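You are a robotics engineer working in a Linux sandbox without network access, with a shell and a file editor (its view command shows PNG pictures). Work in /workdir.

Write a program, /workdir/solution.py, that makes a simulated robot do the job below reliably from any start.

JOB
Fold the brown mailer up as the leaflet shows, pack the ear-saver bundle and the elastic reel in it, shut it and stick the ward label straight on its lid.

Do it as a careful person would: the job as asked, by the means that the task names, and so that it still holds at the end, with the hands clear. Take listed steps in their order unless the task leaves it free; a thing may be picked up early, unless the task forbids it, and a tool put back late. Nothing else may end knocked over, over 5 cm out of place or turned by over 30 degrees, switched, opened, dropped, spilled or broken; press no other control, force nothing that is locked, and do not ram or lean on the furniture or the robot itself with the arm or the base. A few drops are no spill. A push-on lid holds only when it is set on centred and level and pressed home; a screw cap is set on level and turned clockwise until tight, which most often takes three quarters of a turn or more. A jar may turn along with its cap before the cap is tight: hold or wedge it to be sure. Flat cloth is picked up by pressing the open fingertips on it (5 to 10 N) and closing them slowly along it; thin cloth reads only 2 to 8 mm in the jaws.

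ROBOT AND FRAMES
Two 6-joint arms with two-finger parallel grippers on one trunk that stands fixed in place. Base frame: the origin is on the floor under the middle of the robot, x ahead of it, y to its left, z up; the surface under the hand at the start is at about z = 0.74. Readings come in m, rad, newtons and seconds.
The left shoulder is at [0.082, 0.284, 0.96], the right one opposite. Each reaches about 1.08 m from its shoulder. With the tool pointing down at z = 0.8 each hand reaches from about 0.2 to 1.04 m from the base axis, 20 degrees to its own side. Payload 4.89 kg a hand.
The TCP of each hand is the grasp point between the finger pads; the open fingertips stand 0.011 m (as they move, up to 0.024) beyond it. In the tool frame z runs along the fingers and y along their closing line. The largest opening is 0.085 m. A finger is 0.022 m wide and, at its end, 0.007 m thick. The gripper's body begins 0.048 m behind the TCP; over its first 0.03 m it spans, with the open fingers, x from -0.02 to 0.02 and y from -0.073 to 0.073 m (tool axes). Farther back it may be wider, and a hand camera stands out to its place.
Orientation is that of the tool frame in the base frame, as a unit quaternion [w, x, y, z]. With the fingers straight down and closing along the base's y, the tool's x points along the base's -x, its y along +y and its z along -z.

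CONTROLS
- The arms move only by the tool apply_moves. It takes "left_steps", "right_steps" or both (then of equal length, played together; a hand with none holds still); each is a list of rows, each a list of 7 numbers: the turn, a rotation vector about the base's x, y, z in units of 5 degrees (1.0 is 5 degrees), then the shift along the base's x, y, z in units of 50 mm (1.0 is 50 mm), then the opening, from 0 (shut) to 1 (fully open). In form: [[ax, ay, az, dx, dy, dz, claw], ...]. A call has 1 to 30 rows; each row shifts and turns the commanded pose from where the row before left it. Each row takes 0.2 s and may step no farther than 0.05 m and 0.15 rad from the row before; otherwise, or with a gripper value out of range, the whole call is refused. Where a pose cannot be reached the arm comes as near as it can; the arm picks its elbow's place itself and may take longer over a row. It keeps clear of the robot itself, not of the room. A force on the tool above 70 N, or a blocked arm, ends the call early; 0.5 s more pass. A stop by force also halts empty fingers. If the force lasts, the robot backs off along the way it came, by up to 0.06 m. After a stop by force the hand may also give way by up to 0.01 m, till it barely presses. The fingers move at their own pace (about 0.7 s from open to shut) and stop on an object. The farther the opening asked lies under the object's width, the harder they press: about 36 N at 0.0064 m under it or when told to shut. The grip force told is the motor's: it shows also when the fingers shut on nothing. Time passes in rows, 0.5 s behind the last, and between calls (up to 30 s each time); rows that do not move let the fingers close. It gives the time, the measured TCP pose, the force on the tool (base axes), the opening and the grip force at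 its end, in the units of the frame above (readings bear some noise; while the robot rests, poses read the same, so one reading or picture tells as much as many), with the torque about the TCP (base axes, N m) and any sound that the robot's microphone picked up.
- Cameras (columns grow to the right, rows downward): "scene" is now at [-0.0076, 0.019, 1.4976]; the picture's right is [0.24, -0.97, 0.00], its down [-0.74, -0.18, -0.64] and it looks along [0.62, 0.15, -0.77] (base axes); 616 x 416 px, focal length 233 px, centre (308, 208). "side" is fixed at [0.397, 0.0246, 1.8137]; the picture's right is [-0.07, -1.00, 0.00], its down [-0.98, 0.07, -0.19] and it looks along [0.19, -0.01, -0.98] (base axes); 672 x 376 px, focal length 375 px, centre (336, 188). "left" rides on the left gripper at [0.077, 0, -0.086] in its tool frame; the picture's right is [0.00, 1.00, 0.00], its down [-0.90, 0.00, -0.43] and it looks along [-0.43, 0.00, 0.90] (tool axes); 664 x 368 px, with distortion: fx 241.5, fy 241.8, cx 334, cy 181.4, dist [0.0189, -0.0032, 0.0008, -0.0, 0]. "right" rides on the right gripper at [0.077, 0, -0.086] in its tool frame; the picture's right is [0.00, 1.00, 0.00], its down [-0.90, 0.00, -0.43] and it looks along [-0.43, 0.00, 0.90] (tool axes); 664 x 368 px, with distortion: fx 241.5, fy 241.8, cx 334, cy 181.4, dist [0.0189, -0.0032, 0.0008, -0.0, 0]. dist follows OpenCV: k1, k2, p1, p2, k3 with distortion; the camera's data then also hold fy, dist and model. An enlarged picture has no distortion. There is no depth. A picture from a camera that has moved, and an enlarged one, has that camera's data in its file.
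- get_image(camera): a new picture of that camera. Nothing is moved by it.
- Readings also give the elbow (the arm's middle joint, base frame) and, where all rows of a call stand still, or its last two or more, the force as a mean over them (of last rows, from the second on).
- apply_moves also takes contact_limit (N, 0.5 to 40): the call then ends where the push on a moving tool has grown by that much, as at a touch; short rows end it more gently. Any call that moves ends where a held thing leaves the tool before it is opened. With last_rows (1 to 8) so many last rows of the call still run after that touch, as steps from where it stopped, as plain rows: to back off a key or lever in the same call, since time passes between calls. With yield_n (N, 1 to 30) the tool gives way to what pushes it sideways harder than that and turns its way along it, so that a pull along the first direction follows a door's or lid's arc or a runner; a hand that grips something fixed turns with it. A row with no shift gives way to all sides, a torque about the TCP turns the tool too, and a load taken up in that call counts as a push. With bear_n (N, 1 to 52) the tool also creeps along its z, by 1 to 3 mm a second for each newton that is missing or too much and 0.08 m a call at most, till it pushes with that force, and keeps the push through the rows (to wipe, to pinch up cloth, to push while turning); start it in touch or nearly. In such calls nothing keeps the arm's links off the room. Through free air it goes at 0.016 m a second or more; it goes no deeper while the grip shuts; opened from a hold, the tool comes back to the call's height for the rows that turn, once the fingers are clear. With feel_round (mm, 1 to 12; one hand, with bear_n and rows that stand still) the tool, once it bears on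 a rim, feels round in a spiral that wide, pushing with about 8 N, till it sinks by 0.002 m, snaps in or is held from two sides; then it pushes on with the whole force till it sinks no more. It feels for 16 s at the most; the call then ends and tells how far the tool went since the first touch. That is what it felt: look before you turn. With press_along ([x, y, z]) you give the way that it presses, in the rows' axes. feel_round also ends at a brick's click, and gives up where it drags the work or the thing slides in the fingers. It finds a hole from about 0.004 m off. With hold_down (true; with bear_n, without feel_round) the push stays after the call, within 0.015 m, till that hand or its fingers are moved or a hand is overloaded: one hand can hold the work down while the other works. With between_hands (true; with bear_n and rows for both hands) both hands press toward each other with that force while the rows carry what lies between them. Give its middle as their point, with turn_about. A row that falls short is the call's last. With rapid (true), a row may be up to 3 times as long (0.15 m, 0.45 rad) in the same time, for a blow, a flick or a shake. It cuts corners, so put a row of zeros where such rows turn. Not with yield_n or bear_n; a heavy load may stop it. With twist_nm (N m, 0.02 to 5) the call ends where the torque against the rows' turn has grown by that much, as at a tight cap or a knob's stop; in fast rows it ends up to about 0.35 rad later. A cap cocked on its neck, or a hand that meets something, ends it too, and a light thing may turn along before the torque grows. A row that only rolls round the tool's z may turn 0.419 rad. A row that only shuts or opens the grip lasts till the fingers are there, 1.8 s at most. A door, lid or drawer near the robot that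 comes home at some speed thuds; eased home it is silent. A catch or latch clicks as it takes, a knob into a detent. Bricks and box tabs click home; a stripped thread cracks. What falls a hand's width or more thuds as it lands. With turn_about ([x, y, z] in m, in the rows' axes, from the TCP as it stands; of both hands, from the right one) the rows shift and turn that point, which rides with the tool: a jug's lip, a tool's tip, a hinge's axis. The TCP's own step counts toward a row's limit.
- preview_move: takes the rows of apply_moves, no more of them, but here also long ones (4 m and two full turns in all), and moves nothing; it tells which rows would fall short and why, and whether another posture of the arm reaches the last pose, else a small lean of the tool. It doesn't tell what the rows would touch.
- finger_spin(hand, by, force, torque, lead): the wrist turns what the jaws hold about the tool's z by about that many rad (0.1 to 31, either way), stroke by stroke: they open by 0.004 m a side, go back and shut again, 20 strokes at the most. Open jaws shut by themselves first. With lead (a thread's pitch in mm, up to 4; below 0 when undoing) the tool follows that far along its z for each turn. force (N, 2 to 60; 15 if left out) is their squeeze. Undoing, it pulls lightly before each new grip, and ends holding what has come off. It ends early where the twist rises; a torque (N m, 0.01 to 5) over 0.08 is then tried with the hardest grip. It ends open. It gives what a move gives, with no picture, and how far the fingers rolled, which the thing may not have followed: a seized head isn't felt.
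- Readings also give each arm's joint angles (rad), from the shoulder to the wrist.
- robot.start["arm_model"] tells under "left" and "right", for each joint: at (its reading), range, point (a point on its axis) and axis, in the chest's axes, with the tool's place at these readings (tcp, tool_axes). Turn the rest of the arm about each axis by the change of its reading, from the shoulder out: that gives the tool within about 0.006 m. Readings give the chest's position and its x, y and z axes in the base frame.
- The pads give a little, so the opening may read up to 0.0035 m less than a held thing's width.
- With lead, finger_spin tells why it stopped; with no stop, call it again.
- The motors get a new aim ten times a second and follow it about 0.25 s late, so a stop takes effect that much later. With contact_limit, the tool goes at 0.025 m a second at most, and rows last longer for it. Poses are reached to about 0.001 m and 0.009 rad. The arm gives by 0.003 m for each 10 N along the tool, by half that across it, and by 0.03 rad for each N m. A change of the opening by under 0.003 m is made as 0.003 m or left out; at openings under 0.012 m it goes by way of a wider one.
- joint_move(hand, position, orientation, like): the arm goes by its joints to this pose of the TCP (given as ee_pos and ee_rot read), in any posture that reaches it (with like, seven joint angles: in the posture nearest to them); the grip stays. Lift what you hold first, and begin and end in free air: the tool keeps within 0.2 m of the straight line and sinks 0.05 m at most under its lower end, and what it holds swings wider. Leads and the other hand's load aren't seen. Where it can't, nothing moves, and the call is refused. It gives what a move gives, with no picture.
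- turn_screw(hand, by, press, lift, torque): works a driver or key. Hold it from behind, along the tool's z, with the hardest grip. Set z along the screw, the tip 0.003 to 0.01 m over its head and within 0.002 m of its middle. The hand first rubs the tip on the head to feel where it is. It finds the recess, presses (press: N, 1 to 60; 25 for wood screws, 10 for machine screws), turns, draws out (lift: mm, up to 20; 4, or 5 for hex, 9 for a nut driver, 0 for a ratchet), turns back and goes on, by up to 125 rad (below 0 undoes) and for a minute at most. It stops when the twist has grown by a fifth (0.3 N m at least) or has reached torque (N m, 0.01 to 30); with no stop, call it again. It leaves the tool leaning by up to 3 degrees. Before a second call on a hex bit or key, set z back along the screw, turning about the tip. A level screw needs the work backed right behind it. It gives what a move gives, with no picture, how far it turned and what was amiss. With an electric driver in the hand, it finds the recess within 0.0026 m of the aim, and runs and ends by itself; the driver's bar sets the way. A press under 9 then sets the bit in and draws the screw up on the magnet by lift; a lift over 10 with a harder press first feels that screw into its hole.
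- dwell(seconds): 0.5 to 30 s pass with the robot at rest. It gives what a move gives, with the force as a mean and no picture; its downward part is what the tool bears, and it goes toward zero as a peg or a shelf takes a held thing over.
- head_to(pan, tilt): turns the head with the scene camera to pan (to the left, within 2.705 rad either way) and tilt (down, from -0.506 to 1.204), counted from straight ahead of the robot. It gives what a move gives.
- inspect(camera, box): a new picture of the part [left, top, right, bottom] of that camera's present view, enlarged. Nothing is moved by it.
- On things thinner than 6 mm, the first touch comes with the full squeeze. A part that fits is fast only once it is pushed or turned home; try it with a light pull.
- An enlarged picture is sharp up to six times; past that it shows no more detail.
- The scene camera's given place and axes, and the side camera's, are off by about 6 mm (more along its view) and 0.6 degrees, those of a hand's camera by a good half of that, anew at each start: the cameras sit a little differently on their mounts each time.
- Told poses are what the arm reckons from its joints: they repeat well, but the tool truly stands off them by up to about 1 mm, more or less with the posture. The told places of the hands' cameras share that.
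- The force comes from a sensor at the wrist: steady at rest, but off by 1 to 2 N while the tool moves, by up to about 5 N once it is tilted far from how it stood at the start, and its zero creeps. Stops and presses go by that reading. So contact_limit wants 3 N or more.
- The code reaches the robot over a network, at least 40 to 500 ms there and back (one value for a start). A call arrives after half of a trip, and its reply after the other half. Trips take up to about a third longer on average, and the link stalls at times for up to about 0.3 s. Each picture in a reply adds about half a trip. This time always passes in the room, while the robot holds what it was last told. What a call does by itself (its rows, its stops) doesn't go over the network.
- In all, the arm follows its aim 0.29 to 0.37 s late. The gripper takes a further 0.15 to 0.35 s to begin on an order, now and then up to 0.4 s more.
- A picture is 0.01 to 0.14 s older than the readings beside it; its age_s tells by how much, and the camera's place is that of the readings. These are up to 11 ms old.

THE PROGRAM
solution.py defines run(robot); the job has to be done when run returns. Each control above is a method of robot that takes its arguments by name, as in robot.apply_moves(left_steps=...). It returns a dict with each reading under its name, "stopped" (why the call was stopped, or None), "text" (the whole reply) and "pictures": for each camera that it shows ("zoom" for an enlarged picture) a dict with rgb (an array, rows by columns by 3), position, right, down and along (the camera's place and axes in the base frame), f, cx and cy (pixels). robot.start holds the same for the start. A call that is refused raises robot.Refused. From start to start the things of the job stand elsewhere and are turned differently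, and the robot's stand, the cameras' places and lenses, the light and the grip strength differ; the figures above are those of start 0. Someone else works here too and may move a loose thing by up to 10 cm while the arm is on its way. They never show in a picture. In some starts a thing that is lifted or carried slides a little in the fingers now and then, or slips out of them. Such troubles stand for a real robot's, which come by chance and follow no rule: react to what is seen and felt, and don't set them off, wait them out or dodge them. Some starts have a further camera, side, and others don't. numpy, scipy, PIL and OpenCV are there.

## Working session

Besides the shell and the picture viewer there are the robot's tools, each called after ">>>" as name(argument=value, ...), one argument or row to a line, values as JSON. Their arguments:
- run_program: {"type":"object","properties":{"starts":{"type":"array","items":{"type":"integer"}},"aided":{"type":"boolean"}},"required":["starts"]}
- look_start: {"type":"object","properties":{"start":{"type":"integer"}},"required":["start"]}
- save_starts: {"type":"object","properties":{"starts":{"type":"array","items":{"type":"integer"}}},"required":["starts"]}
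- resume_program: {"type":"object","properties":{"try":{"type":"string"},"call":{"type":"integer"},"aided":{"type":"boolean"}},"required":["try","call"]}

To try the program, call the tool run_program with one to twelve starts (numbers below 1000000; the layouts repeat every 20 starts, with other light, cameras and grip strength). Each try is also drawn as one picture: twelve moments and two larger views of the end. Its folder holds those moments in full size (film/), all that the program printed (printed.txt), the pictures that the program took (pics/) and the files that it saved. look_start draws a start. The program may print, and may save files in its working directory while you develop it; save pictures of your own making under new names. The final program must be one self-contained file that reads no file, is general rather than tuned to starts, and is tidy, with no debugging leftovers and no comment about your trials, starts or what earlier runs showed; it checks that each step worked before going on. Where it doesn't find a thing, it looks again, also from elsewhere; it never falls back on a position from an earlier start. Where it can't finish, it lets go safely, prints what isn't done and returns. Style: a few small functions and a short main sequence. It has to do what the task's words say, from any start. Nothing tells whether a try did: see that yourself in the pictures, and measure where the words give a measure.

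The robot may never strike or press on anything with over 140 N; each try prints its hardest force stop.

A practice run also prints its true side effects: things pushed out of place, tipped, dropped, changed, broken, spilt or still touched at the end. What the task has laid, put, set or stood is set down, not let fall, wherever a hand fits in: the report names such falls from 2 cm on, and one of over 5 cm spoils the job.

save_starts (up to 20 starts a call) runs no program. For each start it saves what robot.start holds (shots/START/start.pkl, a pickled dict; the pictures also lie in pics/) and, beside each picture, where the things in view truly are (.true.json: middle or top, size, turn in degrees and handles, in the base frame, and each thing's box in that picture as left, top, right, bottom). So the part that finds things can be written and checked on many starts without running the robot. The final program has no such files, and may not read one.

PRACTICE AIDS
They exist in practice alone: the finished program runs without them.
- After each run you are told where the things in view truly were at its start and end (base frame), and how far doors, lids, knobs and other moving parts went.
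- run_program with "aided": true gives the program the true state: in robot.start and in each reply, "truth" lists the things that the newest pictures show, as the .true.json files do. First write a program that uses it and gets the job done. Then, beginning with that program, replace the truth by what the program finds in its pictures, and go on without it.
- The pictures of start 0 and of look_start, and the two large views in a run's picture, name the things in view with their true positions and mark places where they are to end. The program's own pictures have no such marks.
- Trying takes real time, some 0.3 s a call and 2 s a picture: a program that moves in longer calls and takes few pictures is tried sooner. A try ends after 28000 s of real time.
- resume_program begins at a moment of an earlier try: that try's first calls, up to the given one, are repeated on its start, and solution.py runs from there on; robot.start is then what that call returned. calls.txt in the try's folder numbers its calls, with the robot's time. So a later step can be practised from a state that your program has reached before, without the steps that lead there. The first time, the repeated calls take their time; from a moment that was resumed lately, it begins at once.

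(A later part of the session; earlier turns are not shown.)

>>> run_program(
  starts=[220,226,233,64,42,301,303,305,307,308,309,311],
  aided=true,
)

```text
start 220: the program ran to its end; ended at 916 s after 408 calls; force stops 3, the hardest at 70 N; side effects: none; picture: runs/066_start220/film.png
truly, at the start (base frame, m): brown mailer middle [0.655, 0.12, 0.741], turned 78.0 degrees; ear-saver bundle middle [0.432, 0.421, 0.749], turned 24.0 degrees; brown mailer inside top [0.652, 0.12, 0.743], turned 78.0 degrees; elastic reel middle [0.528, 0.384, 0.749], turned -62.0 degrees; ward label middle [0.84, -0.185, 0.815], turned -45.0 degrees; brown mailer right lid wing middle [0.509, 0.269, 0.741], turned to 0.0 degrees (shut 90.0, open 0.0); brown mailer right back ear middle [0.597, 0.26, 0.741], turned to 0.0 degrees (shut 90.0, open 0.0); brown mailer left inner wall middle [0.612, -0.08, 0.741], turned to 0.0 degrees (shut 90.0, open 0.0); brown mailer left wall top middle [0.619, -0.046, 0.741], turned to 0.0 degrees (shut 90.0, open 0.0); brown mailer left back ear middle [0.544, 0.016, 0.741], turned to 0.0 degrees (shut 90.0, open 0.0); brown mailer left outer wall middle [0.627, -0.012, 0.741], turned to -0.0 degrees (shut 90.0, open 0.0); brown mailer right inner wall middle [0.699, 0.319, 0.741], turned to 0.0 degrees (shut 90.0, open 0.0); brown mailer right wall top middle [0.692, 0.285, 0.741], turned to 0.0 degrees (shut 90.0, open 0.0); brown mailer left lid wing middle [0.46, 0.044, 0.741], turned to 0.0 degrees (shut 90.0, open 0.0); brown mailer right outer wall middle [0.684, 0.251, 0.741], turned to -0.0 degrees (shut 90.0, open 0.0); brown mailer left front ear middle [0.714, -0.021, 0.741], turned to -0.0 degrees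 (shut 90.0, open 0.0)
truly, at the end (base frame, m): ward label middle [0.573, 0.005, 0.804], turned -79.0 degrees; brown mailer left wall top middle [0.554, 0.125, 0.804], turned to 91.8 degrees (shut 90.0, open 0.0); brown mailer right wall top middle [0.591, -0.072, 0.804], turned to 94.1 degrees (shut 90.0, open 0.0); brown mailer left outer wall middle [0.554, 0.128, 0.773], turned to 89.6 degrees (shut 90.0, open 0.0); brown mailer right outer wall middle [0.592, -0.076, 0.773], turned to 89.6 degrees (shut 90.0, open 0.0); brown mailer left lid wing middle [0.558, 0.112, 0.78], turned to 103.2 degrees (shut 90.0, open 0.0); brown mailer left inner wall middle [0.555, 0.121, 0.773], turned to 87.5 degrees (shut 90.0, open 0.0); brown mailer right lid wing middle [0.59, -0.059, 0.78], turned to 103.2 degrees (shut 90.0, open 0.0); brown mailer right inner wall middle [0.59, -0.069, 0.773], turned to 85.2 degrees (shut 90.0, open 0.0); brown mailer lid middle [0.573, 0.026, 0.802], turned to 91.5 degrees (shut 90.0, open 0.0); brown mailer front wall middle [0.517, 0.016, 0.773], turned to 89.4 degrees (shut 90.0, open 0.0); brown mailer back wall middle [0.628, 0.036, 0.773], turned to 90.9 degrees (shut 90.0, open 0.0); label feeder middle [0.873, -0.151, 0.777], turned -46.0 degrees
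truly, parts that move: brown mailer right lid wing turns from 90 (shut) to 0 (open) degrees: 0 at the start, 0 to 172 on the way, 103.2 at the end; brown mailer right back ear turns from 90 (shut) to 0 (open) degrees: 0 at the start, -63 to 156.5 on the way, 89.5 at the end; brown mailer left inner wall turns from 90 (shut) to 0 (open) degrees: 0 at the start, 0 to 100.4 on the way, 87.5 at the end; brown mailer left wall top turns from 90 (shut) to 0 (open) degrees: 0 at the start, 0 to 97 on the way, 91.8 at the end; brown mailer left back ear turns from 90 (shut) to 0 (open) degrees: 0 at the start, -62.7 to 152.4 on the way, 89.5 at the end; brown mailer left outer wall turns from 90 (shut) to 0 (open) degrees: -0 at the start, -0 to 90.4 on the way, 89.6 at the end; brown mailer right inner wall turns from 90 (shut) to 0 (open) degrees: 0 at the start, 0 to 100.3 on the way, 85.2 at the end; brown mailer right wall top turns from 90 (shut) to 0 (open) degrees: 0 at the start, -0.9 to 99.6 on the way, 94.1 at the end

start 226: the program ran to its end; ended at 173 s after 74 calls; force stops 0; side effects: none; picture: runs/066_start226/film.png
truly, at the start (base frame, m): brown mailer middle [0.487, -0.344, 0.741], turned -83.0 degrees; ear-saver bundle middle [0.702, -0.015, 0.749], turned -1.0 degrees; brown mailer inside top [0.491, -0.343, 0.743], turned -83.0 degrees; elastic reel middle [0.577, -0.093, 0.749], turned 73.0 degrees; ward label middle [0.564, -0.657, 0.815], turned -111.0 degrees; brown mailer right front ear middle [0.416, -0.478, 0.741], turned to -0.0 degrees (shut 90.0, open 0.0); brown mailer right outer wall middle [0.503, -0.478, 0.741], turned to -0.0 degrees (shut 90.0, open 0.0); brown mailer right wall top middle [0.508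, -0.512, 0.741], turned to 0.0 degrees (shut 90.0, open 0.0); brown mailer left inner wall middle [0.463, -0.141, 0.741], turned to 0.0 degrees (shut 90.0, open 0.0); brown mailer right inner wall middle [0.512, -0.546, 0.741], turned to 0.0 degrees (shut 90.0, open 0.0); brown mailer front wall middle [0.4, -0.354, 0.741], turned to 0.0 degrees (shut 90.0, open 0.0); brown mailer left wall top middle [0.467, -0.175, 0.741], turned to 0.0 degrees (shut 90.0, open 0.0); brown mailer right back ear middle [0.588, -0.457, 0.741], turned to 0.0 degrees (shut 90.0, open 0.0); brown mailer left outer wall middle [0.471, -0.21, 0.741], turned to -0.0 degrees (shut 90.0, open 0.0); brown mailer left back ear middle [0.558, -0.209, 0.741], turned to 0.0 degrees (shut 90.0, open 0.0); brown mailer back wall middle [0.575, -0.333, 0.741], turned to -0.0 degrees (shut 90.0, open 0.0)
truly, at the end (base frame, m): brown mailer middle [0.458, -0.283, 0.742], turned -97.0 degrees; ear-saver bundle middle [0.702, -0.015, 0.749], turned -1.0 degrees; brown mailer inside top [0.462, -0.284, 0.743], turned -97.0 degrees; elastic reel middle [0.577, -0.093, 0.749], turned 73.0 degrees; ward label middle [0.564, -0.657, 0.815], turned -111.0 degrees; brown mailer left back ear middle [0.559, -0.17, 0.742], turned to 0.0 degrees (shut 90.0, open 0.0); brown mailer left inner wall middle [0.483, -0.081, 0.742], turned to 0.0 degrees (shut 90.0, open 0.0); brown mailer left wall top middle [0.479, -0.115, 0.742], turned to 0.0 degrees (shut 90.0, open 0.0); brown mailer right outer wall middle [0.443, -0.417, 0.742], turned to 0.0 degrees (shut 90.0, open 0.0); brown mailer right wall top middle [0.438, -0.452, 0.742], turned to 0.0 degrees (shut 90.0, open 0.0); brown mailer left outer wall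 middle [0.474, -0.149, 0.742], turned to 0.0 degrees (shut 90.0, open 0.0); brown mailer right inner wall middle [0.434, -0.486, 0.742], turned to 0.0 degrees (shut 90.0, open 0.0); brown mailer left lid wing middle [0.646, -0.19, 0.742], turned to -0.1 degrees (shut 90.0, open 0.0); brown mailer right back ear middle [0.53, -0.418, 0.742], turned to 0.0 degrees (shut 90.0, open 0.0); brown mailer right front ear middle [0.358, -0.397, 0.742], turned to 0.0 degrees (shut 90.0, open 0.0); brown mailer back wall middle [0.546, -0.294, 0.742], turned to -0.0 degrees (shut 90.0, open 0.0)
truly, parts that move: brown mailer right front ear turns from 90 (shut) to 0 (open) degrees: -0 at the start, -0 to -0 on the way, 0 at the end; brown mailer right outer wall turns from 90 (shut) to 0 (open) degrees: -0 at the start, -0 to -0 on the way, 0 at the end; brown mailer right wall top turns from 90 (shut) to 0 (open) degrees: 0 at the start, 0 to 0 on the way, 0 at the end; brown mailer left inner wall turns from 90 (shut) to 0 (open) degrees: 0 at the start, 0 to 0 on the way, 0 at the end; brown mailer right inner wall turns from 90 (shut) to 0 (open) degrees: 0 at the start, 0 to 0 on the way, 0 at the end; brown mailer front wall turns from 90 (shut) to 0 (open) degrees: 0 at the start, 0 to 0 on the way, 0 at the end; brown mailer left wall top turns from 90 (shut) to 0 (open) degrees: 0 at the start, 0 to 0 on the way, 0 at the end; brown mailer right back ear turns from 90 (shut) to 0 (open) degrees: 0 at the start, 0 to 0 on the way, 0 at the end

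start 233: the program ran to its end; ended at 719 s after 305 calls; force stops 1, the hardest at 70 N; side effects: none; picture: runs/066_start233/film.png
truly, at the start (base frame, m): brown mailer middle [0.359, -0.42, 0.741], turned -101.0 degrees; ear-saver bundle middle [0.278, -0.131, 0.749], turned 75.0 degrees; brown mailer inside top [0.363, -0.421, 0.743], turned -101.0 degrees; elastic reel middle [0.436, -0.109, 0.749], turned -175.0 degrees; ward label middle [0.363, -0.816, 0.815], turned -101.0 degrees; brown mailer back wall middle [0.445, -0.436, 0.741], turned to -0.0 degrees (shut 90.0, open 0.0); brown mailer lid middle [0.53, -0.452, 0.741], turned to -0.0 degrees (shut 90.0, open 0.0); brown mailer right back ear middle [0.421, -0.559, 0.741], turned to 0.0 degrees (shut 90.0, open 0.0); brown mailer right lid wing middle [0.509, -0.566, 0.741], turned to 0.0 degrees (shut 90.0, open 0.0); brown mailer right outer wall middle [0.334, -0.553, 0.741], turned to -0.0 degrees (shut 90.0, open 0.0); brown mailer tuck flap middle [0.612, -0.468, 0.741], turned to -0.0 degrees (shut 90.0, open 0.0); brown mailer left back ear middle [0.467, -0.313, 0.741], turned to 0.0 degrees (shut 90.0, open 0.0); brown mailer right wall top middle [0.327, -0.587, 0.741], turned to 0.0 degrees (shut 90.0, open 0.0); brown mailer left lid wing middle [0.552, -0.339, 0.741], turned to 0.0 degrees (shut 90.0, open 0.0); brown mailer front wall middle [0.273, -0.404, 0.741], turned to 0.0 degrees (shut 90.0, open 0.0); brown mailer right inner wall middle [0.321, -0.62, 0.741], turned to 0.0 degrees (shut 90.0, open 0.0)
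truly, at the end (base frame, m): brown mailer middle [0.547, -0.129, 0.741], turned -116.0 degrees; ear-saver bundle middle [0.519, -0.131, 0.752], turned 63.0 degrees; brown mailer inside top [0.551, -0.131, 0.743], turned -116.0 degrees; elastic reel middle [0.271, -0.069, 0.749], turned 34.0 degrees; ward label middle [0.363, -0.816, 0.815], turned -101.0 degrees; brown mailer right lid wing middle [0.549, -0.259, 0.86], turned to 0.5 degrees (shut 90.0, open 0.0); brown mailer left lid wing middle [0.65, -0.051, 0.86], turned to 0.1 degrees (shut 90.0, open 0.0); brown mailer right wall top middle [0.504, -0.22, 0.805], turned to 85.7 degrees (shut 90.0, open 0.0); brown mailer tuck flap middle [0.602, -0.156, 0.942], turned to -0.3 degrees (shut 90.0, open 0.0); brown mailer left wall top middle [0.591, -0.039, 0.804], turned to 93.5 degrees (shut 90.0, open 0.0); brown mailer right outer wall middle [0.502, -0.223, 0.773], turned to 89.6 degrees (shut 90.0, open 0.0); brown mailer left outer wall middle [0.593, -0.036, 0.773], turned to 89.6 degrees (shut 90.0, open 0.0); brown mailer right inner wall middle [0.505, -0.216, 0.774], turned to 93.6 degrees (shut 90.0, open 0.0); brown mailer left inner wall middle [0.59, -0.043, 0.773], turned to 85.8 degrees (shut 90.0, open 0.0); brown mailer lid middle [0.6, -0.155, 0.859], turned to -0.9 degrees (shut 90.0, open 0.0); brown mailer front wall middle [0.497, -0.105, 0.773], turned to 91.2 degrees (shut 90.0, open 0.0)
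truly, parts that move: brown mailer back wall turns from 90 (shut) to 0 (open) degrees: -0 at the start, -0 to 157.7 on the way, 89.5 at the end; brown mailer lid turns from 90 (shut) to 0 (open) degrees: -0 at the start, -4.2 to 1.6 on the way, -0.9 at the end; brown mailer right back ear turns from 90 (shut) to 0 (open) degrees: 0 at the start, -64 to 155.6 on the way, 89.5 at the end; brown mailer right lid wing turns from 90 (shut) to 0 (open) degrees: 0 at the start, 0 to 0.7 on the way, 0.5 at the end; brown mailer right outer wall turns from 90 (shut) to 0 (open) degrees: -0 at the start, -0 to 90.4 on the way, 89.6 at the end; brown mailer tuck flap turns from 90 (shut) to 0 (open) degrees: -0 at the start, -0.4 to -0 on the way, -0.3 at the end; brown mailer left back ear turns from 90 (shut) to 0 (open) degrees: 0 at the start, -63.8 to 155.2 on the way, 89.5 at the end; brown mailer right wall top turns from 90 (shut) to 0 (open) degrees: 0 at the start, 0 to 99.2 on the way, 85.7 at the end

start 64: the program ran to its end; ended at 685 s after 311 calls; force stops 0; side effects: none; picture: runs/066_start64/film.png
truly, at the start (base frame, m): brown mailer middle [0.655, 0.111, 0.741], turned -67.0 degrees; ear-saver bundle middle [0.416, 0.267, 0.749], turned -156.0 degrees; brown mailer inside top [0.659, 0.113, 0.743], turned -67.0 degrees; elastic reel middle [0.516, 0.423, 0.749], turned -49.0 degrees; ward label middle [0.894, -0.134, 0.815], turned -76.0 degrees; brown mailer right front ear middle [0.623, -0.038, 0.741], turned to -0.0 degrees (shut 90.0, open 0.0); brown mailer left inner wall middle [0.577, 0.3, 0.741], turned to 0.0 degrees (shut 90.0, open 0.0); brown mailer left wall top middle [0.59, 0.268, 0.741], turned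 to 0.0 degrees (shut 90.0, open 0.0); brown mailer right inner wall middle [0.733, -0.077, 0.741], turned to 0.0 degrees (shut 90.0, open 0.0); brown mailer right wall top middle [0.72, -0.046, 0.741], turned to 0.0 degrees (shut 90.0, open 0.0); brown mailer right outer wall middle [0.707, -0.014, 0.741], turned to -0.0 degrees (shut 90.0, open 0.0); brown mailer left back ear middle [0.687, 0.26, 0.741], turned to 0.0 degrees (shut 90.0, open 0.0); brown mailer left outer wall middle [0.603, 0.236, 0.741], turned to -0.0 degrees (shut 90.0, open 0.0); small stock carton middle [0.735, 0.651, 0.785], turned -45.0 degrees; brown mailer left lid wing middle [0.772, 0.285, 0.741], turned to 0.0 degrees (shut 90.0, open 0.0); brown mailer front wall middle [0.574, 0.077, 0.741], turned to 0.0 degrees (shut 90.0, open 0.0)
truly, at the end (base frame, m): ward label middle [0.655, -0.016, 0.804], turned -74.0 degrees; brown mailer left wall top middle [0.626, 0.099, 0.805], turned to 84.3 degrees (shut 90.0, open 0.0); brown mailer right wall top middle [0.681, -0.093, 0.804], turned to 93.8 degrees (shut 90.0, open 0.0); brown mailer right outer wall middle [0.682, -0.096, 0.773], turned to 89.6 degrees (shut 90.0, open 0.0); brown mailer left outer wall middle [0.625, 0.102, 0.773], turned to 89.6 degrees (shut 90.0, open 0.0); brown mailer left inner wall middle [0.627, 0.096, 0.774], turned to 95.0 degrees (shut 90.0, open 0.0); brown mailer right lid wing middle [0.679, -0.08, 0.78], turned to 103.2 degrees (shut 90.0, open 0.0); brown mailer left lid wing middle [0.63, 0.087, 0.78], turned to 103.2 degrees (shut 90.0, open 0.0); brown mailer right inner wall middle [0.68, -0.09, 0.773], turned to 85.6 degrees (shut 90.0, open 0.0); brown mailer lid middle [0.654, 0.003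, 0.802], turned to 91.5 degrees (shut 90.0, open 0.0); brown mailer front wall middle [0.599, -0.013, 0.773], turned to 89.4 degrees (shut 90.0, open 0.0); brown mailer back wall middle [0.707, 0.019, 0.773], turned to 90.9 degrees (shut 90.0, open 0.0); label feeder middle [0.938, -0.12, 0.777], turned -78.0 degrees
truly, parts that move: brown mailer right front ear turns from 90 (shut) to 0 (open) degrees: -0 at the start, -0.2 to 161.7 on the way, 89.5 at the end; brown mailer left inner wall turns from 90 (shut) to 0 (open) degrees: 0 at the start, 0 to 105.2 on the way, 95 at the end; brown mailer left wall top turns from 90 (shut) to 0 (open) degrees: 0 at the start, -1 to 86 on the way, 84.3 at the end; brown mailer right inner wall turns from 90 (shut) to 0 (open) degrees: 0 at the start, -0.1 to 95.1 on the way, 85.6 at the end; brown mailer right wall top turns from 90 (shut) to 0 (open) degrees: 0 at the start, -0.1 to 99.6 on the way, 93.8 at the end; brown mailer right outer wall turns from 90 (shut) to 0 (open) degrees: -0 at the start, -0 to 90.4 on the way, 89.6 at the end; brown mailer left back ear turns from 90 (shut) to 0 (open) degrees: 0 at the start, -62.9 to 143.7 on the way, 89.5 at the end; brown mailer left outer wall turns from 90 (shut) to 0 (open) degrees: -0 at the start, -0 to 90.4 on the way, 89.6 at the end

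start 42: the program ran to its end; ended at 601 s after 271 calls; force stops 0; side effects: none; picture: runs/066_start42/film.png
truly, at the start (base frame, m): brown mailer middle [0.617, -0.036, 0.741], turned 25.0 degrees; ear-saver bundle middle [0.781, 0.238, 0.749], turned 101.0 degrees; brown mailer inside top [0.616, -0.032, 0.743], turned 25.0 degrees; elastic reel middle [0.634, 0.296, 0.749], turned -39.0 degrees; ward label middle [0.732, -0.345, 0.815], turned -116.0 degrees; brown mailer right lid wing middle [0.649, 0.171, 0.741], turned to 0.0 degrees (shut 90.0, open 0.0); brown mailer tuck flap middle [0.51, 0.198, 0.741], turned to -0.0 degrees (shut 90.0, open 0.0); brown mailer right back ear middle [0.695, 0.095, 0.741], turned to 0.0 degrees (shut 90.0, open 0.0); brown mailer left front ear middle [0.54, -0.167, 0.741], turned to -0.0 degrees (shut 90.0, open 0.0); brown mailer lid middle [0.545, 0.123, 0.741], turned to -0.0 degrees (shut 90.0, open 0.0); brown mailer front wall middle [0.654, -0.116, 0.741], turned to 0.0 degrees (shut 90.0, open 0.0); brown mailer left outer wall middle [0.495, -0.092, 0.741], turned to -0.0 degrees (shut 90.0, open 0.0); brown mailer back wall middle [0.581, 0.044, 0.741], turned to -0.0 degrees (shut 90.0, open 0.0); label feeder middle [0.776, -0.366, 0.777], turned -116.0 degrees; brown mailer left wall top middle [0.463, -0.107, 0.741], turned to -0.0 degrees (shut 90.0, open 0.0); brown mailer right wall top middle [0.772, 0.035, 0.741], turned to 0.0 degrees (shut 90.0, open 0.0)
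truly, at the end (base frame, m): ward label middle [0.542, -0.059, 0.804], turned -90.0 degrees; brown mailer left wall top middle [0.542, 0.061, 0.804], turned to 92.1 degrees (shut 90.0, open 0.0); brown mailer right wall top middle [0.546, -0.139, 0.804], turned to 94.2 degrees (shut 90.0, open 0.0); brown mailer left outer wall middle [0.542, 0.065, 0.773], turned to 89.6 degrees (shut 90.0, open 0.0); brown mailer right outer wall middle [0.546, -0.142, 0.773], turned to 89.6 degrees (shut 90.0, open 0.0); brown mailer left lid wing middle [0.544, 0.048, 0.78], turned to 103.2 degrees (shut 90.0, open 0.0); brown mailer left inner wall middle [0.543, 0.058, 0.773], turned to 87.2 degrees (shut 90.0, open 0.0); brown mailer right lid wing middle [0.547, -0.125, 0.78], turned to 103.2 degrees (shut 90.0, open 0.0); brown mailer right inner wall middle [0.546, -0.135, 0.773], turned to 85.1 degrees (shut 90.0, open 0.0); brown mailer lid middle [0.545, -0.039, 0.802], turned to 91.5 degrees (shut 90.0, open 0.0); brown mailer front wall middle [0.487, -0.04, 0.773], turned to 89.4 degrees (shut 90.0, open 0.0); brown mailer back wall middle [0.6, -0.038, 0.773], turned to 90.9 degrees (shut 90.0, open 0.0); label feeder middle [0.776, -0.365, 0.777], turned -116.0 degrees
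truly, parts that move: brown mailer right lid wing turns from 90 (shut) to 0 (open) degrees: 0 at the start, 0 to 172 on the way, 103.2 at the end; brown mailer tuck flap turns from 90 (shut) to 0 (open) degrees: -0 at the start, -0 to 111.8 on the way, 88.1 at the end; brown mailer right back ear turns from 90 (shut) to 0 (open) degrees: 0 at the start, -57.6 to 152 on the way, 89.5 at the end; brown mailer left front ear turns from 90 (shut) to 0 (open) degrees: -0 at the start, -1.1 to 161.5 on the way, 89.5 at the end; brown mailer lid turns from 90 (shut) to 0 (open) degrees: -0 at the start, -1.2 to 91.5 on the way, 91.5 at the end; brown mailer front wall turns from 90 (shut) to 0 (open) degrees: 0 at the start, 0 to 134.8 on the way, 89.4 at the end; brown mailer left outer wall turns from 90 (shut) to 0 (open) degrees: -0 at the start, -0 to 90.4 on the way, 89.6 at the end; brown mailer back wall turns from 90 (shut) to 0 (open) degrees: -0 at the start, -0.1 to 155.8 on the way, 90.9 at the end

start 301: the program ran to its end; ended at 643 s after 283 calls; force stops 0; side effects: none; picture: runs/066_start301/film.png
truly, at the start (base frame, m): brown mailer middle [0.607, -0.133, 0.741], turned -45.0 degrees; ear-saver bundle middle [0.463, 0.137, 0.749], turned -53.0 degrees; brown mailer inside top [0.609, -0.13, 0.743], turned -45.0 degrees; elastic reel middle [0.637, 0.224, 0.749], turned 166.0 degrees; ward label middle [0.874, -0.198, 0.815], turned -75.0 degrees; brown mailer right front ear middle [0.633, -0.283, 0.741], turned to -0.0 degrees (shut 90.0, open 0.0); brown mailer front wall middle [0.544, -0.195, 0.741], turned to 0.0 degrees (shut 90.0, open 0.0); brown mailer right outer wall middle [0.702, -0.229, 0.741],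 turned to -0.0 degrees (shut 90.0, open 0.0); brown mailer right wall top middle [0.726, -0.253, 0.741], turned to 0.0 degrees (shut 90.0, open 0.0); brown mailer right inner wall middle [0.751, -0.278, 0.741], turned to 0.0 degrees (shut 90.0, open 0.0); brown mailer right back ear middle [0.756, -0.16, 0.741], turned to 0.0 degrees (shut 90.0, open 0.0); brown mailer left front ear middle [0.457, -0.106, 0.741], turned to -0.0 degrees (shut 90.0, open 0.0); brown mailer left lid wing middle [0.649, 0.072, 0.741], turned to 0.0 degrees (shut 90.0, open 0.0); brown mailer back wall middle [0.669, -0.071, 0.741], turned to -0.0 degrees (shut 90.0, open 0.0); brown mailer left back ear middle [0.58, 0.017, 0.741], turned to 0.0 degrees (shut 90.0, open 0.0); brown mailer left outer wall middle [0.511, -0.037, 0.741], turned to -0.0 degrees (shut 90.0, open 0.0)
truly, at the end (base frame, m): ward label middle [0.644, -0.167, 0.804], turned -59.0 degrees; brown mailer left wall top middle [0.584, -0.061, 0.804], turned to 91.0 degrees (shut 90.0, open 0.0); brown mailer right wall top middle [0.689, -0.232, 0.804], turned to 93.8 degrees (shut 90.0, open 0.0); brown mailer left outer wall middle [0.582, -0.058, 0.773], turned to 89.6 degrees (shut 90.0, open 0.0); brown mailer right outer wall middle [0.69, -0.234, 0.773], turned to 89.6 degrees (shut 90.0, open 0.0); brown mailer left lid wing middle [0.592, -0.072, 0.78], turned to 103.2 degrees (shut 90.0, open 0.0); brown mailer right lid wing middle [0.683, -0.22, 0.78], turned to 103.2 degrees (shut 90.0, open 0.0); brown mailer right inner wall middle [0.687, -0.228, 0.773], turned to 85.5 degrees (shut 90.0, open 0.0); brown mailer lid middle [0.637, -0.146, 0.802], turned to 91.5 degrees (shut 90.0, open 0.0);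 brown mailer front wall middle [0.588, -0.176, 0.773], turned to 89.4 degrees (shut 90.0, open 0.0); brown mailer back wall middle [0.684, -0.117, 0.773], turned to 90.9 degrees (shut 90.0, open 0.0); label feeder middle [0.919, -0.185, 0.777], turned -76.0 degrees
truly, parts that move: brown mailer right front ear turns from 90 (shut) to 0 (open) degrees: -0 at the start, -0.1 to 156.5 on the way, 89.5 at the end; brown mailer front wall turns from 90 (shut) to 0 (open) degrees: 0 at the start, 0 to 133.5 on the way, 89.4 at the end; brown mailer right outer wall turns from 90 (shut) to 0 (open) degrees: -0 at the start, -0 to 90.4 on the way, 89.6 at the end; brown mailer right wall top turns from 90 (shut) to 0 (open) degrees: 0 at the start, -0.9 to 98.1 on the way, 93.8 at the end; brown mailer right inner wall turns from 90 (shut) to 0 (open) degrees: 0 at the start, 0 to 95.4 on the way, 85.5 at the end; brown mailer right back ear turns from 90 (shut) to 0 (open) degrees: 0 at the start, -58.8 to 157 on the way, 89.5 at the end; brown mailer left front ear turns from 90 (shut) to 0 (open) degrees: -0 at the start, -0.1 to 159 on the way, 89.5 at the end; brown mailer left lid wing turns from 90 (shut) to 0 (open) degrees: 0 at the start, 0 to 172 on the way, 103.2 at the end

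start 303: the program ran to its end; ended at 810 s after 356 calls; force stops 0; side effects: none; picture: runs/066_start303/film.png
truly, at the start (base frame, m): brown mailer middle [0.332, -0.404, 0.741], turned -76.0 degrees; ear-saver bundle middle [0.3, -0.061, 0.749], turned -128.0 degrees; brown mailer inside top [0.336, -0.403, 0.743], turned -76.0 degrees; elastic reel middle [0.514, -0.084, 0.749], turned -74.0 degrees; ward label middle [0.501, -0.753, 0.815], turned -54.0 degrees; label feeder middle [0.54, -0.724, 0.777], turned -54.0 degrees; brown mailer left lid wing middle [0.473, -0.249, 0.741], turned to 0.0 degrees (shut 90.0, open 0.0); brown mailer left back ear middle [0.385, -0.261, 0.741], turned to 0.0 degrees (shut 90.0, open 0.0); brown mailer right lid wing middle [0.53, -0.472, 0.741], turned to 0.0 degrees (shut 90.0, open 0.0); brown mailer right back ear middle [0.447, -0.504, 0.741], turned to 0.0 degrees (shut 90.0, open 0.0); brown mailer left inner wall middle [0.281, -0.206, 0.741], turned to 0.0 degrees (shut 90.0, open 0.0); brown mailer right inner wall middle [0.383, -0.602, 0.741], turned to 0.0 degrees (shut 90.0, open 0.0); brown mailer left wall top middle [0.29, -0.24, 0.741], turned to 0.0 degrees (shut 90.0, open 0.0); brown mailer right wall top middle [0.374, -0.569, 0.741], turned to 0.0 degrees (shut 90.0, open 0.0); brown mailer left outer wall middle [0.298, -0.273, 0.741], turned to -0.0 degrees (shut 90.0, open 0.0); brown mailer right outer wall middle [0.365, -0.535, 0.741], turned to -0.0 degrees (shut 90.0, open 0.0)
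truly, at the end (base frame, m): ward label middle [0.521, -0.12, 0.804], turned -111.0 degrees; brown mailer left wall top middle [0.567, -0.012, 0.804], turned to 92.6 degrees (shut 90.0, open 0.0); brown mailer right wall top middle [0.496, -0.2, 0.804], turned to 92.7 degrees (shut 90.0, open 0.0); brown mailer left outer wall middle [0.568, -0.009, 0.773], turned to 89.6 degrees (shut 90.0, open 0.0); brown mailer right outer wall middle [0.494, -0.203, 0.773], turned to 89.6 degrees (shut 90.0, open 0.0); brown mailer left lid wing middle [0.563, -0.025, 0.78], turned to 103.2 degrees (shut 90.0, open 0.0); brown mailer right lid wing middle [0.502, -0.187, 0.78], turned to 103.2 degrees (shut 90.0, open 0.0); brown mailer left inner wall middle [0.566, -0.016, 0.773], turned to 86.8 degrees (shut 90.0, open 0.0); brown mailer right inner wall middle [0.497, -0.196, 0.773], turned to 86.7 degrees (shut 90.0, open 0.0); brown mailer lid middle [0.532, -0.106, 0.802], turned to 91.5 degrees (shut 90.0, open 0.0); brown mailer front wall middle [0.478, -0.086, 0.773], turned to 89.3 degrees (shut 90.0, open 0.0); brown mailer back wall middle [0.584, -0.126, 0.773], turned to 90.9 degrees (shut 90.0, open 0.0); small stock carton middle [0.83, -0.06, 0.785], turned -90.0 degrees; leaflet middle [0.782, -0.427, 0.873], turned -92.0 degrees
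truly, parts that move: brown mailer left lid wing turns from 90 (shut) to 0 (open) degrees: 0 at the start, 0 to 172 on the way, 103.2 at the end; brown mailer left back ear turns from 90 (shut) to 0 (open) degrees: 0 at the start, -63.8 to 155.2 on the way, 89.5 at the end; brown mailer right lid wing turns from 90 (shut) to 0 (open) degrees: 0 at the start, 0 to 172 on the way, 103.2 at the end; brown mailer right back ear turns from 90 (shut) to 0 (open) degrees: 0 at the start, -62.9 to 155.8 on the way, 89.5 at the end; brown mailer left inner wall turns from 90 (shut) to 0 (open) degrees: 0 at the start, 0 to 100.8 on the way, 86.8 at the end; brown mailer right inner wall turns from 90 (shut) to 0 (open) degrees: 0 at the start, 0 to 97.4 on the way, 86.7 at the end; brown mailer left wall top turns from 90 (shut) to 0 (open) degrees: 0 at the start, -1 to 98.2 on the way, 92.6 at the end; brown mailer right wall top turns from 90 (shut) to 0 (open) degrees: 0 at the start, 0 to 94.9 on the way, 92.7 at the end

start 305: the program ran to its end; ended at 600 s after 267 calls; force stops 0; side effects: none; picture: runs/066_start305/film.png
truly, at the start (base frame, m): brown mailer middle [0.598, -0.018, 0.741], turned -62.0 degrees; ear-saver bundle middle [0.405, 0.177, 0.749], turned -76.0 degrees; brown mailer inside top [0.602, -0.016, 0.743], turned -62.0 degrees; elastic reel middle [0.499, 0.27, 0.749], turned 144.0 degrees; ward label middle [0.895, -0.205, 0.815], turned -66.0 degrees; brown mailer right front ear middle [0.581, -0.169, 0.741], turned to -0.0 degrees (shut 90.0, open 0.0); brown mailer front wall middle [0.521, -0.06, 0.741], turned to 0.0 degrees (shut 90.0, open 0.0); brown mailer right outer wall middle [0.662, -0.137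, 0.741], turned to -0.0 degrees (shut 90.0, open 0.0); brown mailer right wall top middle [0.678, -0.168, 0.741], turned to 0.0 degrees (shut 90.0, open 0.0); brown mailer left lid wing middle [0.699, 0.166, 0.741], turned to 0.0 degrees (shut 90.0, open 0.0); brown mailer right inner wall middle [0.694, -0.198, 0.741], turned to 0.0 degrees (shut 90.0, open 0.0); brown mailer left back ear middle [0.616, 0.133, 0.741], turned to 0.0 degrees (shut 90.0, open 0.0); small stock carton middle [0.7, 0.544, 0.785], turned -45.0 degrees; brown mailer left inner wall middle [0.502, 0.162, 0.741], turned to 0.0 degrees (shut 90.0, open 0.0); brown mailer left wall top middle [0.519, 0.132, 0.741], turned to 0.0 degrees (shut 90.0, open 0.0); brown mailer right back ear middle [0.734, -0.088, 0.741], turned to 0.0 degrees (shut 90.0, open 0.0)
truly, at the end (base frame, m): brown mailer middle [0.614, -0.173, 0.741], turned -82.0 degrees; ear-saver bundle middle [0.582, -0.175, 0.752], turned -81.0 degrees; brown mailer inside top [0.618, -0.172, 0.743], turned -82.0 degrees; elastic reel middle [0.632, -0.168, 0.752], turned 149.0 degrees; ward label middle [0.622, -0.191, 0.838], turned -81.0 degrees; brown mailer right lid wing middle [0.623, -0.259, 0.815], turned to 103.0 degrees (shut 90.0, open 0.0); brown mailer tuck flap middle [0.55, -0.182, 0.87], turned to 19.6 degrees (shut 90.0, open 0.0); brown mailer right wall top middle [0.628, -0.272, 0.804], turned to 91.1 degrees (shut 90.0, open 0.0); brown mailer lid middle [0.622, -0.171, 0.834], turned to 56.4 degrees (shut 90.0, open 0.0); brown mailer right outer wall middle [0.629, -0.275, 0.773], turned to 89.6 degrees (shut 90.0, open 0.0); brown mailer left lid wing middle [0.598, -0.087, 0.815], turned to 103.0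 degrees (shut 90.0, open 0.0); brown mailer left wall top middle [0.599, -0.073, 0.804], turned to 90.7 degrees (shut 90.0, open 0.0); brown mailer left outer wall middle [0.599, -0.07, 0.773], turned to 89.6 degrees (shut 90.0, open 0.0); brown mailer front wall middle [0.558, -0.181, 0.773], turned to 90.6 degrees (shut 90.0, open 0.0); brown mailer back wall middle [0.669, -0.164, 0.773], turned to 91.2 degrees (shut 90.0, open 0.0); label feeder middle [0.932, -0.182, 0.777], turned -72.0 degrees
truly, parts that move: brown mailer right front ear turns from 90 (shut) to 0 (open) degrees: -0 at the start, -1.4 to 158.1 on the way, 89.5 at the end; brown mailer front wall turns from 90 (shut) to 0 (open) degrees: 0 at the start, -0.3 to 135.2 on the way, 90.6 at the end; brown mailer right outer wall turns from 90 (shut) to 0 (open) degrees: -0 at the start, -0 to 90.4 on the way, 89.6 at the end; brown mailer right wall top turns from 90 (shut) to 0 (open) degrees: 0 at the start, 0 to 99.7 on the way, 91.1 at the end; brown mailer left lid wing turns from 90 (shut) to 0 (open) degrees: 0 at the start, 0 to 172 on the way, 103 at the end; brown mailer right inner wall turns from 90 (shut) to 0 (open) degrees: 0 at the start, 0 to 97 on the way, 88.3 at the end; brown mailer left back ear turns from 90 (shut) to 0 (open) degrees: 0 at the start, -64.9 to 144 on the way, 89.5 at the end; brown mailer left inner wall turns from 90 (shut) to 0 (open) degrees: 0 at the start, 0 to 103.5 on the way, 88.6 at the end

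start 307: the program ran to its end; ended at 698 s after 319 calls; force stops 0; side effects: none; picture: runs/066_start307/film.png
truly, at the start (base frame, m): brown mailer middle [0.704, -0.059, 0.741], turned 20.0 degrees; ear-saver bundle middle [0.41, 0.151, 0.749], turned -7.0 degrees; brown mailer inside top [0.703, -0.055, 0.743], turned 20.0 degrees; elastic reel middle [0.704, 0.297, 0.749], turned -171.0 degrees; ward label middle [0.916, -0.299, 0.815], turned -39.0 degrees; brown mailer left inner wall middle [0.512, -0.127, 0.741], turned to -0.0 degrees (shut 90.0, open 0.0); brown mailer left wall top middle [0.544, -0.116, 0.741], turned to -0.0 degrees (shut 90.0, open 0.0); brown mailer left front ear middle [0.616, -0.182, 0.741], turned to -0.0 degrees (shut 90.0, open 0.0); brown mailer left outer wall middle [0.577, -0.104, 0.741], turned to -0.0 degrees (shut 90.0, open 0.0); brown mailer left back ear middle [0.558, -0.019, 0.741], turned to 0.0 degrees (shut 90.0, open 0.0); brown mailer tuck flap middle [0.618, 0.183, 0.741], turned to -0.0 degrees (shut 90.0, open 0.0); brown mailer front wall middle [0.734, -0.142, 0.741], turned to 0.0 degrees (shut 90.0, open 0.0); brown mailer lid middle [0.646, 0.105, 0.741], turned to -0.0 degrees (shut 90.0, open 0.0); brown mailer left lid wing middle [0.537, 0.067, 0.741], turned to 0.0 degrees (shut 90.0, open 0.0); brown mailer back wall middle [0.675, 0.024, 0.741], turned to -0.0 degrees (shut 90.0, open 0.0); brown mailer right lid wing middle [0.754, 0.145, 0.741], turned to 0.0 degrees (shut 90.0, open 0.0)
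truly, at the end (base frame, m): ward label middle [0.647, -0.062, 0.804], turned -84.0 degrees; brown mailer left wall top middle [0.639, 0.059, 0.804], turned to 91.6 degrees (shut 90.0, open 0.0); brown mailer right wall top middle [0.661, -0.14, 0.804], turned to 91.7 degrees (shut 90.0, open 0.0); brown mailer left outer wall middle [0.639, 0.063, 0.773], turned to 89.6 degrees (shut 90.0, open 0.0); brown mailer right outer wall middle [0.661, -0.143, 0.773], turned to 89.6 degrees (shut 90.0, open 0.0); brown mailer left lid wing middle [0.642, 0.046, 0.78], turned to 103.2 degrees (shut 90.0, open 0.0); brown mailer right lid wing middle [0.661, -0.126, 0.78], turned to 103.2 degrees (shut 90.0, open 0.0); brown mailer lid middle [0.651, -0.04, 0.802], turned to 91.5 degrees (shut 90.0, open 0.0); brown mailer front wall middle [0.593, -0.047, 0.773], turned to 89.4 degrees (shut 90.0, open 0.0); brown mailer back wall middle [0.706, -0.034, 0.773], turned to 90.9 degrees (shut 90.0, open 0.0); label feeder middle [0.946, -0.262, 0.777], turned -39.0 degrees
truly, parts that move: brown mailer left inner wall turns from 90 (shut) to 0 (open) degrees: -0 at the start, -0 to 97.9 on the way, 87.8 at the end; brown mailer left wall top turns from 90 (shut) to 0 (open) degrees: -0 at the start, -0.9 to 95.3 on the way, 91.6 at the end; brown mailer left front ear turns from 90 (shut) to 0 (open) degrees: -0 at the start, -0.8 to 162 on the way, 89.5 at the end; brown mailer left outer wall turns from 90 (shut) to 0 (open) degrees: -0 at the start, -0 to 90.4 on the way, 89.6 at the end; brown mailer left back ear turns from 90 (shut) to 0 (open) degrees: 0 at the start, -62 to 149.7 on the way, 89.5 at the end; brown mailer tuck flap turns from 90 (shut) to 0 (open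) degrees: -0 at the start, -0 to 111.8 on the way, 88.1 at the end; brown mailer front wall turns from 90 (shut) to 0 (open) degrees: 0 at the start, 0 to 134.5 on the way, 89.4 at the end; brown mailer lid turns from 90 (shut) to 0 (open) degrees: -0 at the start, -1.5 to 91.5 on the way, 91.5 at the end

start 308: the program ran to its end; ended at 777 s after 302 calls; force stops 0; side effects: none; picture: runs/066_start308/film.png
truly, at the start (base frame, m): brown mailer middle [0.658, -0.007, 0.741], turned -36.0 degrees; ear-saver bundle middle [0.498, 0.345, 0.749], turned 109.0 degrees; brown mailer inside top [0.661, -0.004, 0.743], turned -36.0 degrees; elastic reel middle [0.743, 0.418, 0.749], turned 103.0 degrees; ward label middle [0.892, -0.279, 0.815], turned -8.0 degrees; brown mailer left lid wing middle [0.669, 0.202, 0.741], turned to 0.0 degrees (shut 90.0, open 0.0); brown mailer front wall middle [0.606, -0.077, 0.741], turned to -0.0 degrees (shut 90.0, open 0.0); brown mailer left back ear middle [0.609, 0.137, 0.741], turned to 0.0 degrees (shut 90.0, open 0.0); small stock carton middle [0.771, 0.615, 0.785], turned -45.0 degrees; brown mailer tuck flap middle [0.811, 0.2, 0.741], turned to -0.0 degrees (shut 90.0, open 0.0); brown mailer right front ear middle [0.707, -0.151, 0.741], turned to -0.0 degrees (shut 90.0, open 0.0); brown mailer left front ear middle [0.506, -0.002, 0.741], turned to -0.0 degrees (shut 90.0, open 0.0); brown mailer lid middle [0.762, 0.134, 0.741], turned to -0.0 degrees (shut 90.0, open 0.0); brown mailer left inner wall middle [0.494, 0.114, 0.741], turned to 0.0 degrees (shut 90.0, open 0.0); brown mailer left wall top middle [0.521, 0.094, 0.741], turned to 0.0 degrees (shut 90.0, open 0.0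); brown mailer left outer wall middle [0.55, 0.073, 0.741], turned to -0.0 degrees (shut 90.0, open 0.0)
truly, at the end (base frame, m): ward label middle [0.632, 0.029, 0.804], turned -87.0 degrees; brown mailer left wall top middle [0.63, 0.149, 0.804], turned to 92.0 degrees (shut 90.0, open 0.0); brown mailer right wall top middle [0.641, -0.051, 0.804], turned to 93.6 degrees (shut 90.0, open 0.0); brown mailer left outer wall middle [0.63, 0.152, 0.773], turned to 89.6 degrees (shut 90.0, open 0.0); brown mailer right outer wall middle [0.642, -0.055, 0.773], turned to 89.6 degrees (shut 90.0, open 0.0); brown mailer left lid wing middle [0.632, 0.135, 0.78], turned to 103.2 degrees (shut 90.0, open 0.0); brown mailer right lid wing middle [0.642, -0.038, 0.78], turned to 103.2 degrees (shut 90.0, open 0.0); brown mailer right inner wall middle [0.641, -0.048, 0.773], turned to 85.7 degrees (shut 90.0, open 0.0); brown mailer lid middle [0.636, 0.049, 0.802], turned to 91.5 degrees (shut 90.0, open 0.0); brown mailer front wall middle [0.579, 0.045, 0.773], turned to 89.4 degrees (shut 90.0, open 0.0); brown mailer back wall middle [0.692, 0.052, 0.773], turned to 90.9 degrees (shut 90.0, open 0.0); label feeder middle [0.898, -0.231, 0.777], turned -8.0 degrees
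truly, parts that move: brown mailer left lid wing turns from 90 (shut) to 0 (open) degrees: 0 at the start, -0.1 to 172 on the way, 103.2 at the end; brown mailer front wall turns from 90 (shut) to 0 (open) degrees: -0 at the start, -0 to 134.3 on the way, 89.4 at the end; brown mailer left back ear turns from 90 (shut) to 0 (open) degrees: 0 at the start, -62.5 to 152.7 on the way, 89.5 at the end; brown mailer tuck flap turns from 90 (shut) to 0 (open) degrees: -0 at the start, -0 to 109.7 on the way, 88.1 at the end; brown mailer right front ear turns from 90 (shut) to 0 (open) degrees: -0 at the start, -0.2 to 163.6 on the way, 89.5 at the end; brown mailer left front ear turns from 90 (shut) to 0 (open) degrees: -0 at the start, -0.2 to 158.2 on the way, 89.5 at the end; brown mailer lid turns from 90 (shut) to 0 (open) degrees: -0 at the start, -1.6 to 91.5 on the way, 91.5 at the end; brown mailer left inner wall turns from 90 (shut) to 0 (open) degrees: 0 at the start, 0 to 98.5 on the way, 87.4 at the end

start 309: the program ran to its end; ended at 756 s after 318 calls; force stops 0; side effects: none; picture: runs/066_start309/film.png
truly, at the start (base frame, m): brown mailer middle [0.737, 0.005, 0.741], turned -57.0 degrees; ear-saver bundle middle [0.705, 0.285, 0.749], turned 14.0 degrees; brown mailer inside top [0.74, 0.008, 0.743], turned -57.0 degrees; elastic reel middle [0.579, 0.333, 0.749], turned -4.0 degrees; ward label middle [0.976, -0.243, 0.815], turned -31.0 degrees; brown mailer left inner wall middle [0.626, 0.176, 0.741], turned to 0.0 degrees (shut 90.0, open 0.0); brown mailer left wall top middle [0.644, 0.148, 0.741], turned to 0.0 degrees (shut 90.0, open 0.0); brown mailer left outer wall middle [0.663, 0.118, 0.741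], turned to -0.0 degrees (shut 90.0, open 0.0); brown mailer left back ear middle [0.741, 0.157, 0.741], turned to 0.0 degrees (shut 90.0, open 0.0); brown mailer left front ear middle [0.596, 0.063, 0.741], turned to -0.0 degrees (shut 90.0, open 0.0); brown mailer left lid wing middle [0.82, 0.198, 0.741], turned to 0.0 degrees (shut 90.0, open 0.0); small stock carton middle [0.806, 0.58, 0.785], turned -45.0 degrees; brown mailer front wall middle [0.664, -0.043, 0.741], turned to 0.0 degrees (shut 90.0, open 0.0); brown mailer right front ear middle [0.733, -0.147, 0.741], turned to -0.0 degrees (shut 90.0, open 0.0); brown mailer back wall middle [0.811, 0.054, 0.741], turned to -0.0 degrees (shut 90.0, open 0.0)
truly, at the end (base frame, m): ward label middle [0.65, -0.023, 0.804], turned -61.0 degrees; brown mailer left wall top middle [0.596, 0.084, 0.804], turned to 92.5 degrees (shut 90.0, open 0.0); brown mailer right wall top middle [0.692, -0.092, 0.805], turned to 87.7 degrees (shut 90.0, open 0.0); brown mailer left outer wall middle [0.594, 0.087, 0.773], turned to 89.6 degrees (shut 90.0, open 0.0); brown mailer right outer wall middle [0.694, -0.095, 0.773], turned to 89.6 degrees (shut 90.0, open 0.0); brown mailer left lid wing middle [0.603, 0.073, 0.78], turned to 103.2 degrees (shut 90.0, open 0.0); brown mailer left inner wall middle [0.598, 0.08, 0.773], turned to 86.9 degrees (shut 90.0, open 0.0); brown mailer right inner wall middle [0.69, -0.089, 0.774], turned to 91.7 degrees (shut 90.0, open 0.0); brown mailer right lid wing middle [0.687, -0.08, 0.78], turned to 103.2 degrees (shut 90.0, open 0.0); brown mailer lid middle [0.645, -0.004, 0.802], turned to 91.5 degrees (shut 90.0, open 0.0); brown mailer front wall middle [0.594, -0.031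, 0.773], turned to 89.4 degrees (shut 90.0, open 0.0); brown mailer back wall middle [0.693, 0.023, 0.773], turned to 90.9 degrees (shut 90.0, open 0.0); label feeder middle [1.0, -0.202, 0.777], turned -32.0 degrees
truly, parts that move: brown mailer left inner wall turns from 90 (shut) to 0 (open) degrees: 0 at the start, 0 to 108.9 on the way, 86.9 at the end; brown mailer left wall top turns from 90 (shut) to 0 (open) degrees: 0 at the start, -0.9 to 99.6 on the way, 92.5 at the end; brown mailer left outer wall turns from 90 (shut) to 0 (open) degrees: -0 at the start, -0 to 90.4 on the way, 89.6 at the end; brown mailer left back ear turns from 90 (shut) to 0 (open) degrees: 0 at the start, -62.5 to 153.8 on the way, 89.5 at the end; brown mailer left front ear turns from 90 (shut) to 0 (open) degrees: -0 at the start, -0.1 to 159.8 on the way, 89.5 at the end; brown mailer left lid wing turns from 90 (shut) to 0 (open) degrees: 0 at the start, 0 to 172 on the way, 103.2 at the end; brown mailer front wall turns from 90 (shut) to 0 (open) degrees: 0 at the start, -0.2 to 134.2 on the way, 89.4 at the end; brown mailer right front ear turns from 90 (shut) to 0 (open) degrees: -0 at the start, -0.2 to 159.5 on the way, 89.5 at the end

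start 311: the program ran to its end; ended at 808 s after 333 calls; force stops 0; side effects: none; picture: runs/066_start311/film.png
truly, at the start (base frame, m): brown mailer middle [0.409, -0.354, 0.741], turned -150.0 degrees; ear-saver bundle middle [0.382, -0.084, 0.749], turned -46.0 degrees; brown mailer inside top [0.411, -0.357, 0.743], turned -150.0 degrees; elastic reel middle [0.52, -0.039, 0.749], turned -13.0 degrees; ward label middle [0.295, -0.737, 0.815], turned -57.0 degrees; brown mailer lid middle [0.496, -0.505, 0.741], turned to -0.0 degrees (shut 90.0, open 0.0); small stock carton middle [0.83, -0.06, 0.785], turned -90.0 degrees; brown mailer back wall middle [0.453, -0.43, 0.741], turned to -0.0 degrees (shut 90.0, open 0.0); brown mailer right lid wing middle [0.396, -0.563, 0.741], turned to 0.0 degrees (shut 90.0, open 0.0); brown mailer right back ear middle [0.344, -0.491, 0.741], turned to 0.0 degrees (shut 90.0, open 0.0); brown mailer tuck flap middle [0.537, -0.577, 0.741], turned to -0.0 degrees (shut 90.0, open 0.0); brown mailer left lid wing middle [0.596, -0.448, 0.741], turned to 0.0 degrees (shut 90.0, open 0.0); brown mailer left back ear middle [0.561, -0.367, 0.741], turned to 0.0 degrees (shut 90.0, open 0.0); brown mailer right outer wall middle [0.292, -0.421, 0.741], turned to -0.0 degrees (shut 90.0, open 0.0); label feeder middle [0.335, -0.711, 0.777], turned -57.0 degrees; brown mailer right wall top middle [0.262, -0.438, 0.741], turned to -0.0 degrees (shut 90.0, open 0.0)
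truly, at the end (base frame, m): ward label middle [0.432, -0.11, 0.804], turned -110.0 degrees; brown mailer left wall top middle [0.475, 0.004, 0.804], turned to 92.2 degrees (shut 90.0, open 0.0); brown mailer right wall top middle [0.407, -0.185, 0.804], turned to 92.7 degrees (shut 90.0, open 0.0); brown mailer left outer wall middle [0.476, 0.007, 0.773], turned to 89.6 degrees (shut 90.0, open 0.0); brown mailer right outer wall middle [0.406, -0.188, 0.773], turned to 89.6 degrees (shut 90.0, open 0.0); brown mailer left lid wing middle [0.471, -0.009, 0.78], turned to 103.2 degrees (shut 90.0, open 0.0); brown mailer left inner wall middle [0.473, 0.0, 0.773], turned to 87.2 degrees (shut 90.0, open 0.0); brown mailer right lid wing middle [0.413, -0.173, 0.78], turned to 103.2 degrees (shut 90.0, open 0.0); brown mailer right inner wall middle [0.409, -0.182, 0.773], turned to 86.7 degrees (shut 90.0, open 0.0); brown mailer lid middle [0.442, -0.091, 0.802], turned to 91.5 degrees (shut 90.0, open 0.0); brown mailer front wall middle [0.388, -0.072, 0.773], turned to 89.4 degrees (shut 90.0, open 0.0); brown mailer back wall middle [0.494, -0.11, 0.773], turned to 90.9 degrees (shut 90.0, open 0.0)
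truly, parts that move: brown mailer lid turns from 90 (shut) to 0 (open) degrees: -0 at the start, -1.4 to 91.5 on the way, 91.5 at the end; brown mailer back wall turns from 90 (shut) to 0 (open) degrees: -0 at the start, -0 to 157.6 on the way, 90.9 at the end; brown mailer right lid wing turns from 90 (shut) to 0 (open) degrees: 0 at the start, 0 to 172 on the way, 103.2 at the end; brown mailer right back ear turns from 90 (shut) to 0 (open) degrees: 0 at the start, -63.8 to 155.3 on the way, 89.5 at the end; brown mailer tuck flap turns from 90 (shut) to 0 (open) degrees: -0 at the start, -0 to 114.3 on the way, 88.1 at the end; brown mailer left lid wing turns from 90 (shut) to 0 (open) degrees: 0 at the start, 0 to 172 on the way, 103.2 at the end; brown mailer left back ear turns from 90 (shut) to 0 (open) degrees: 0 at the start, -63.7 to 154.1 on the way, 89.5 at the end; brown mailer right outer wall turns from 90 (shut) to 0 (open) degrees: -0 at the start, -0 to 90.4 on the way, 89.6 at the end
```

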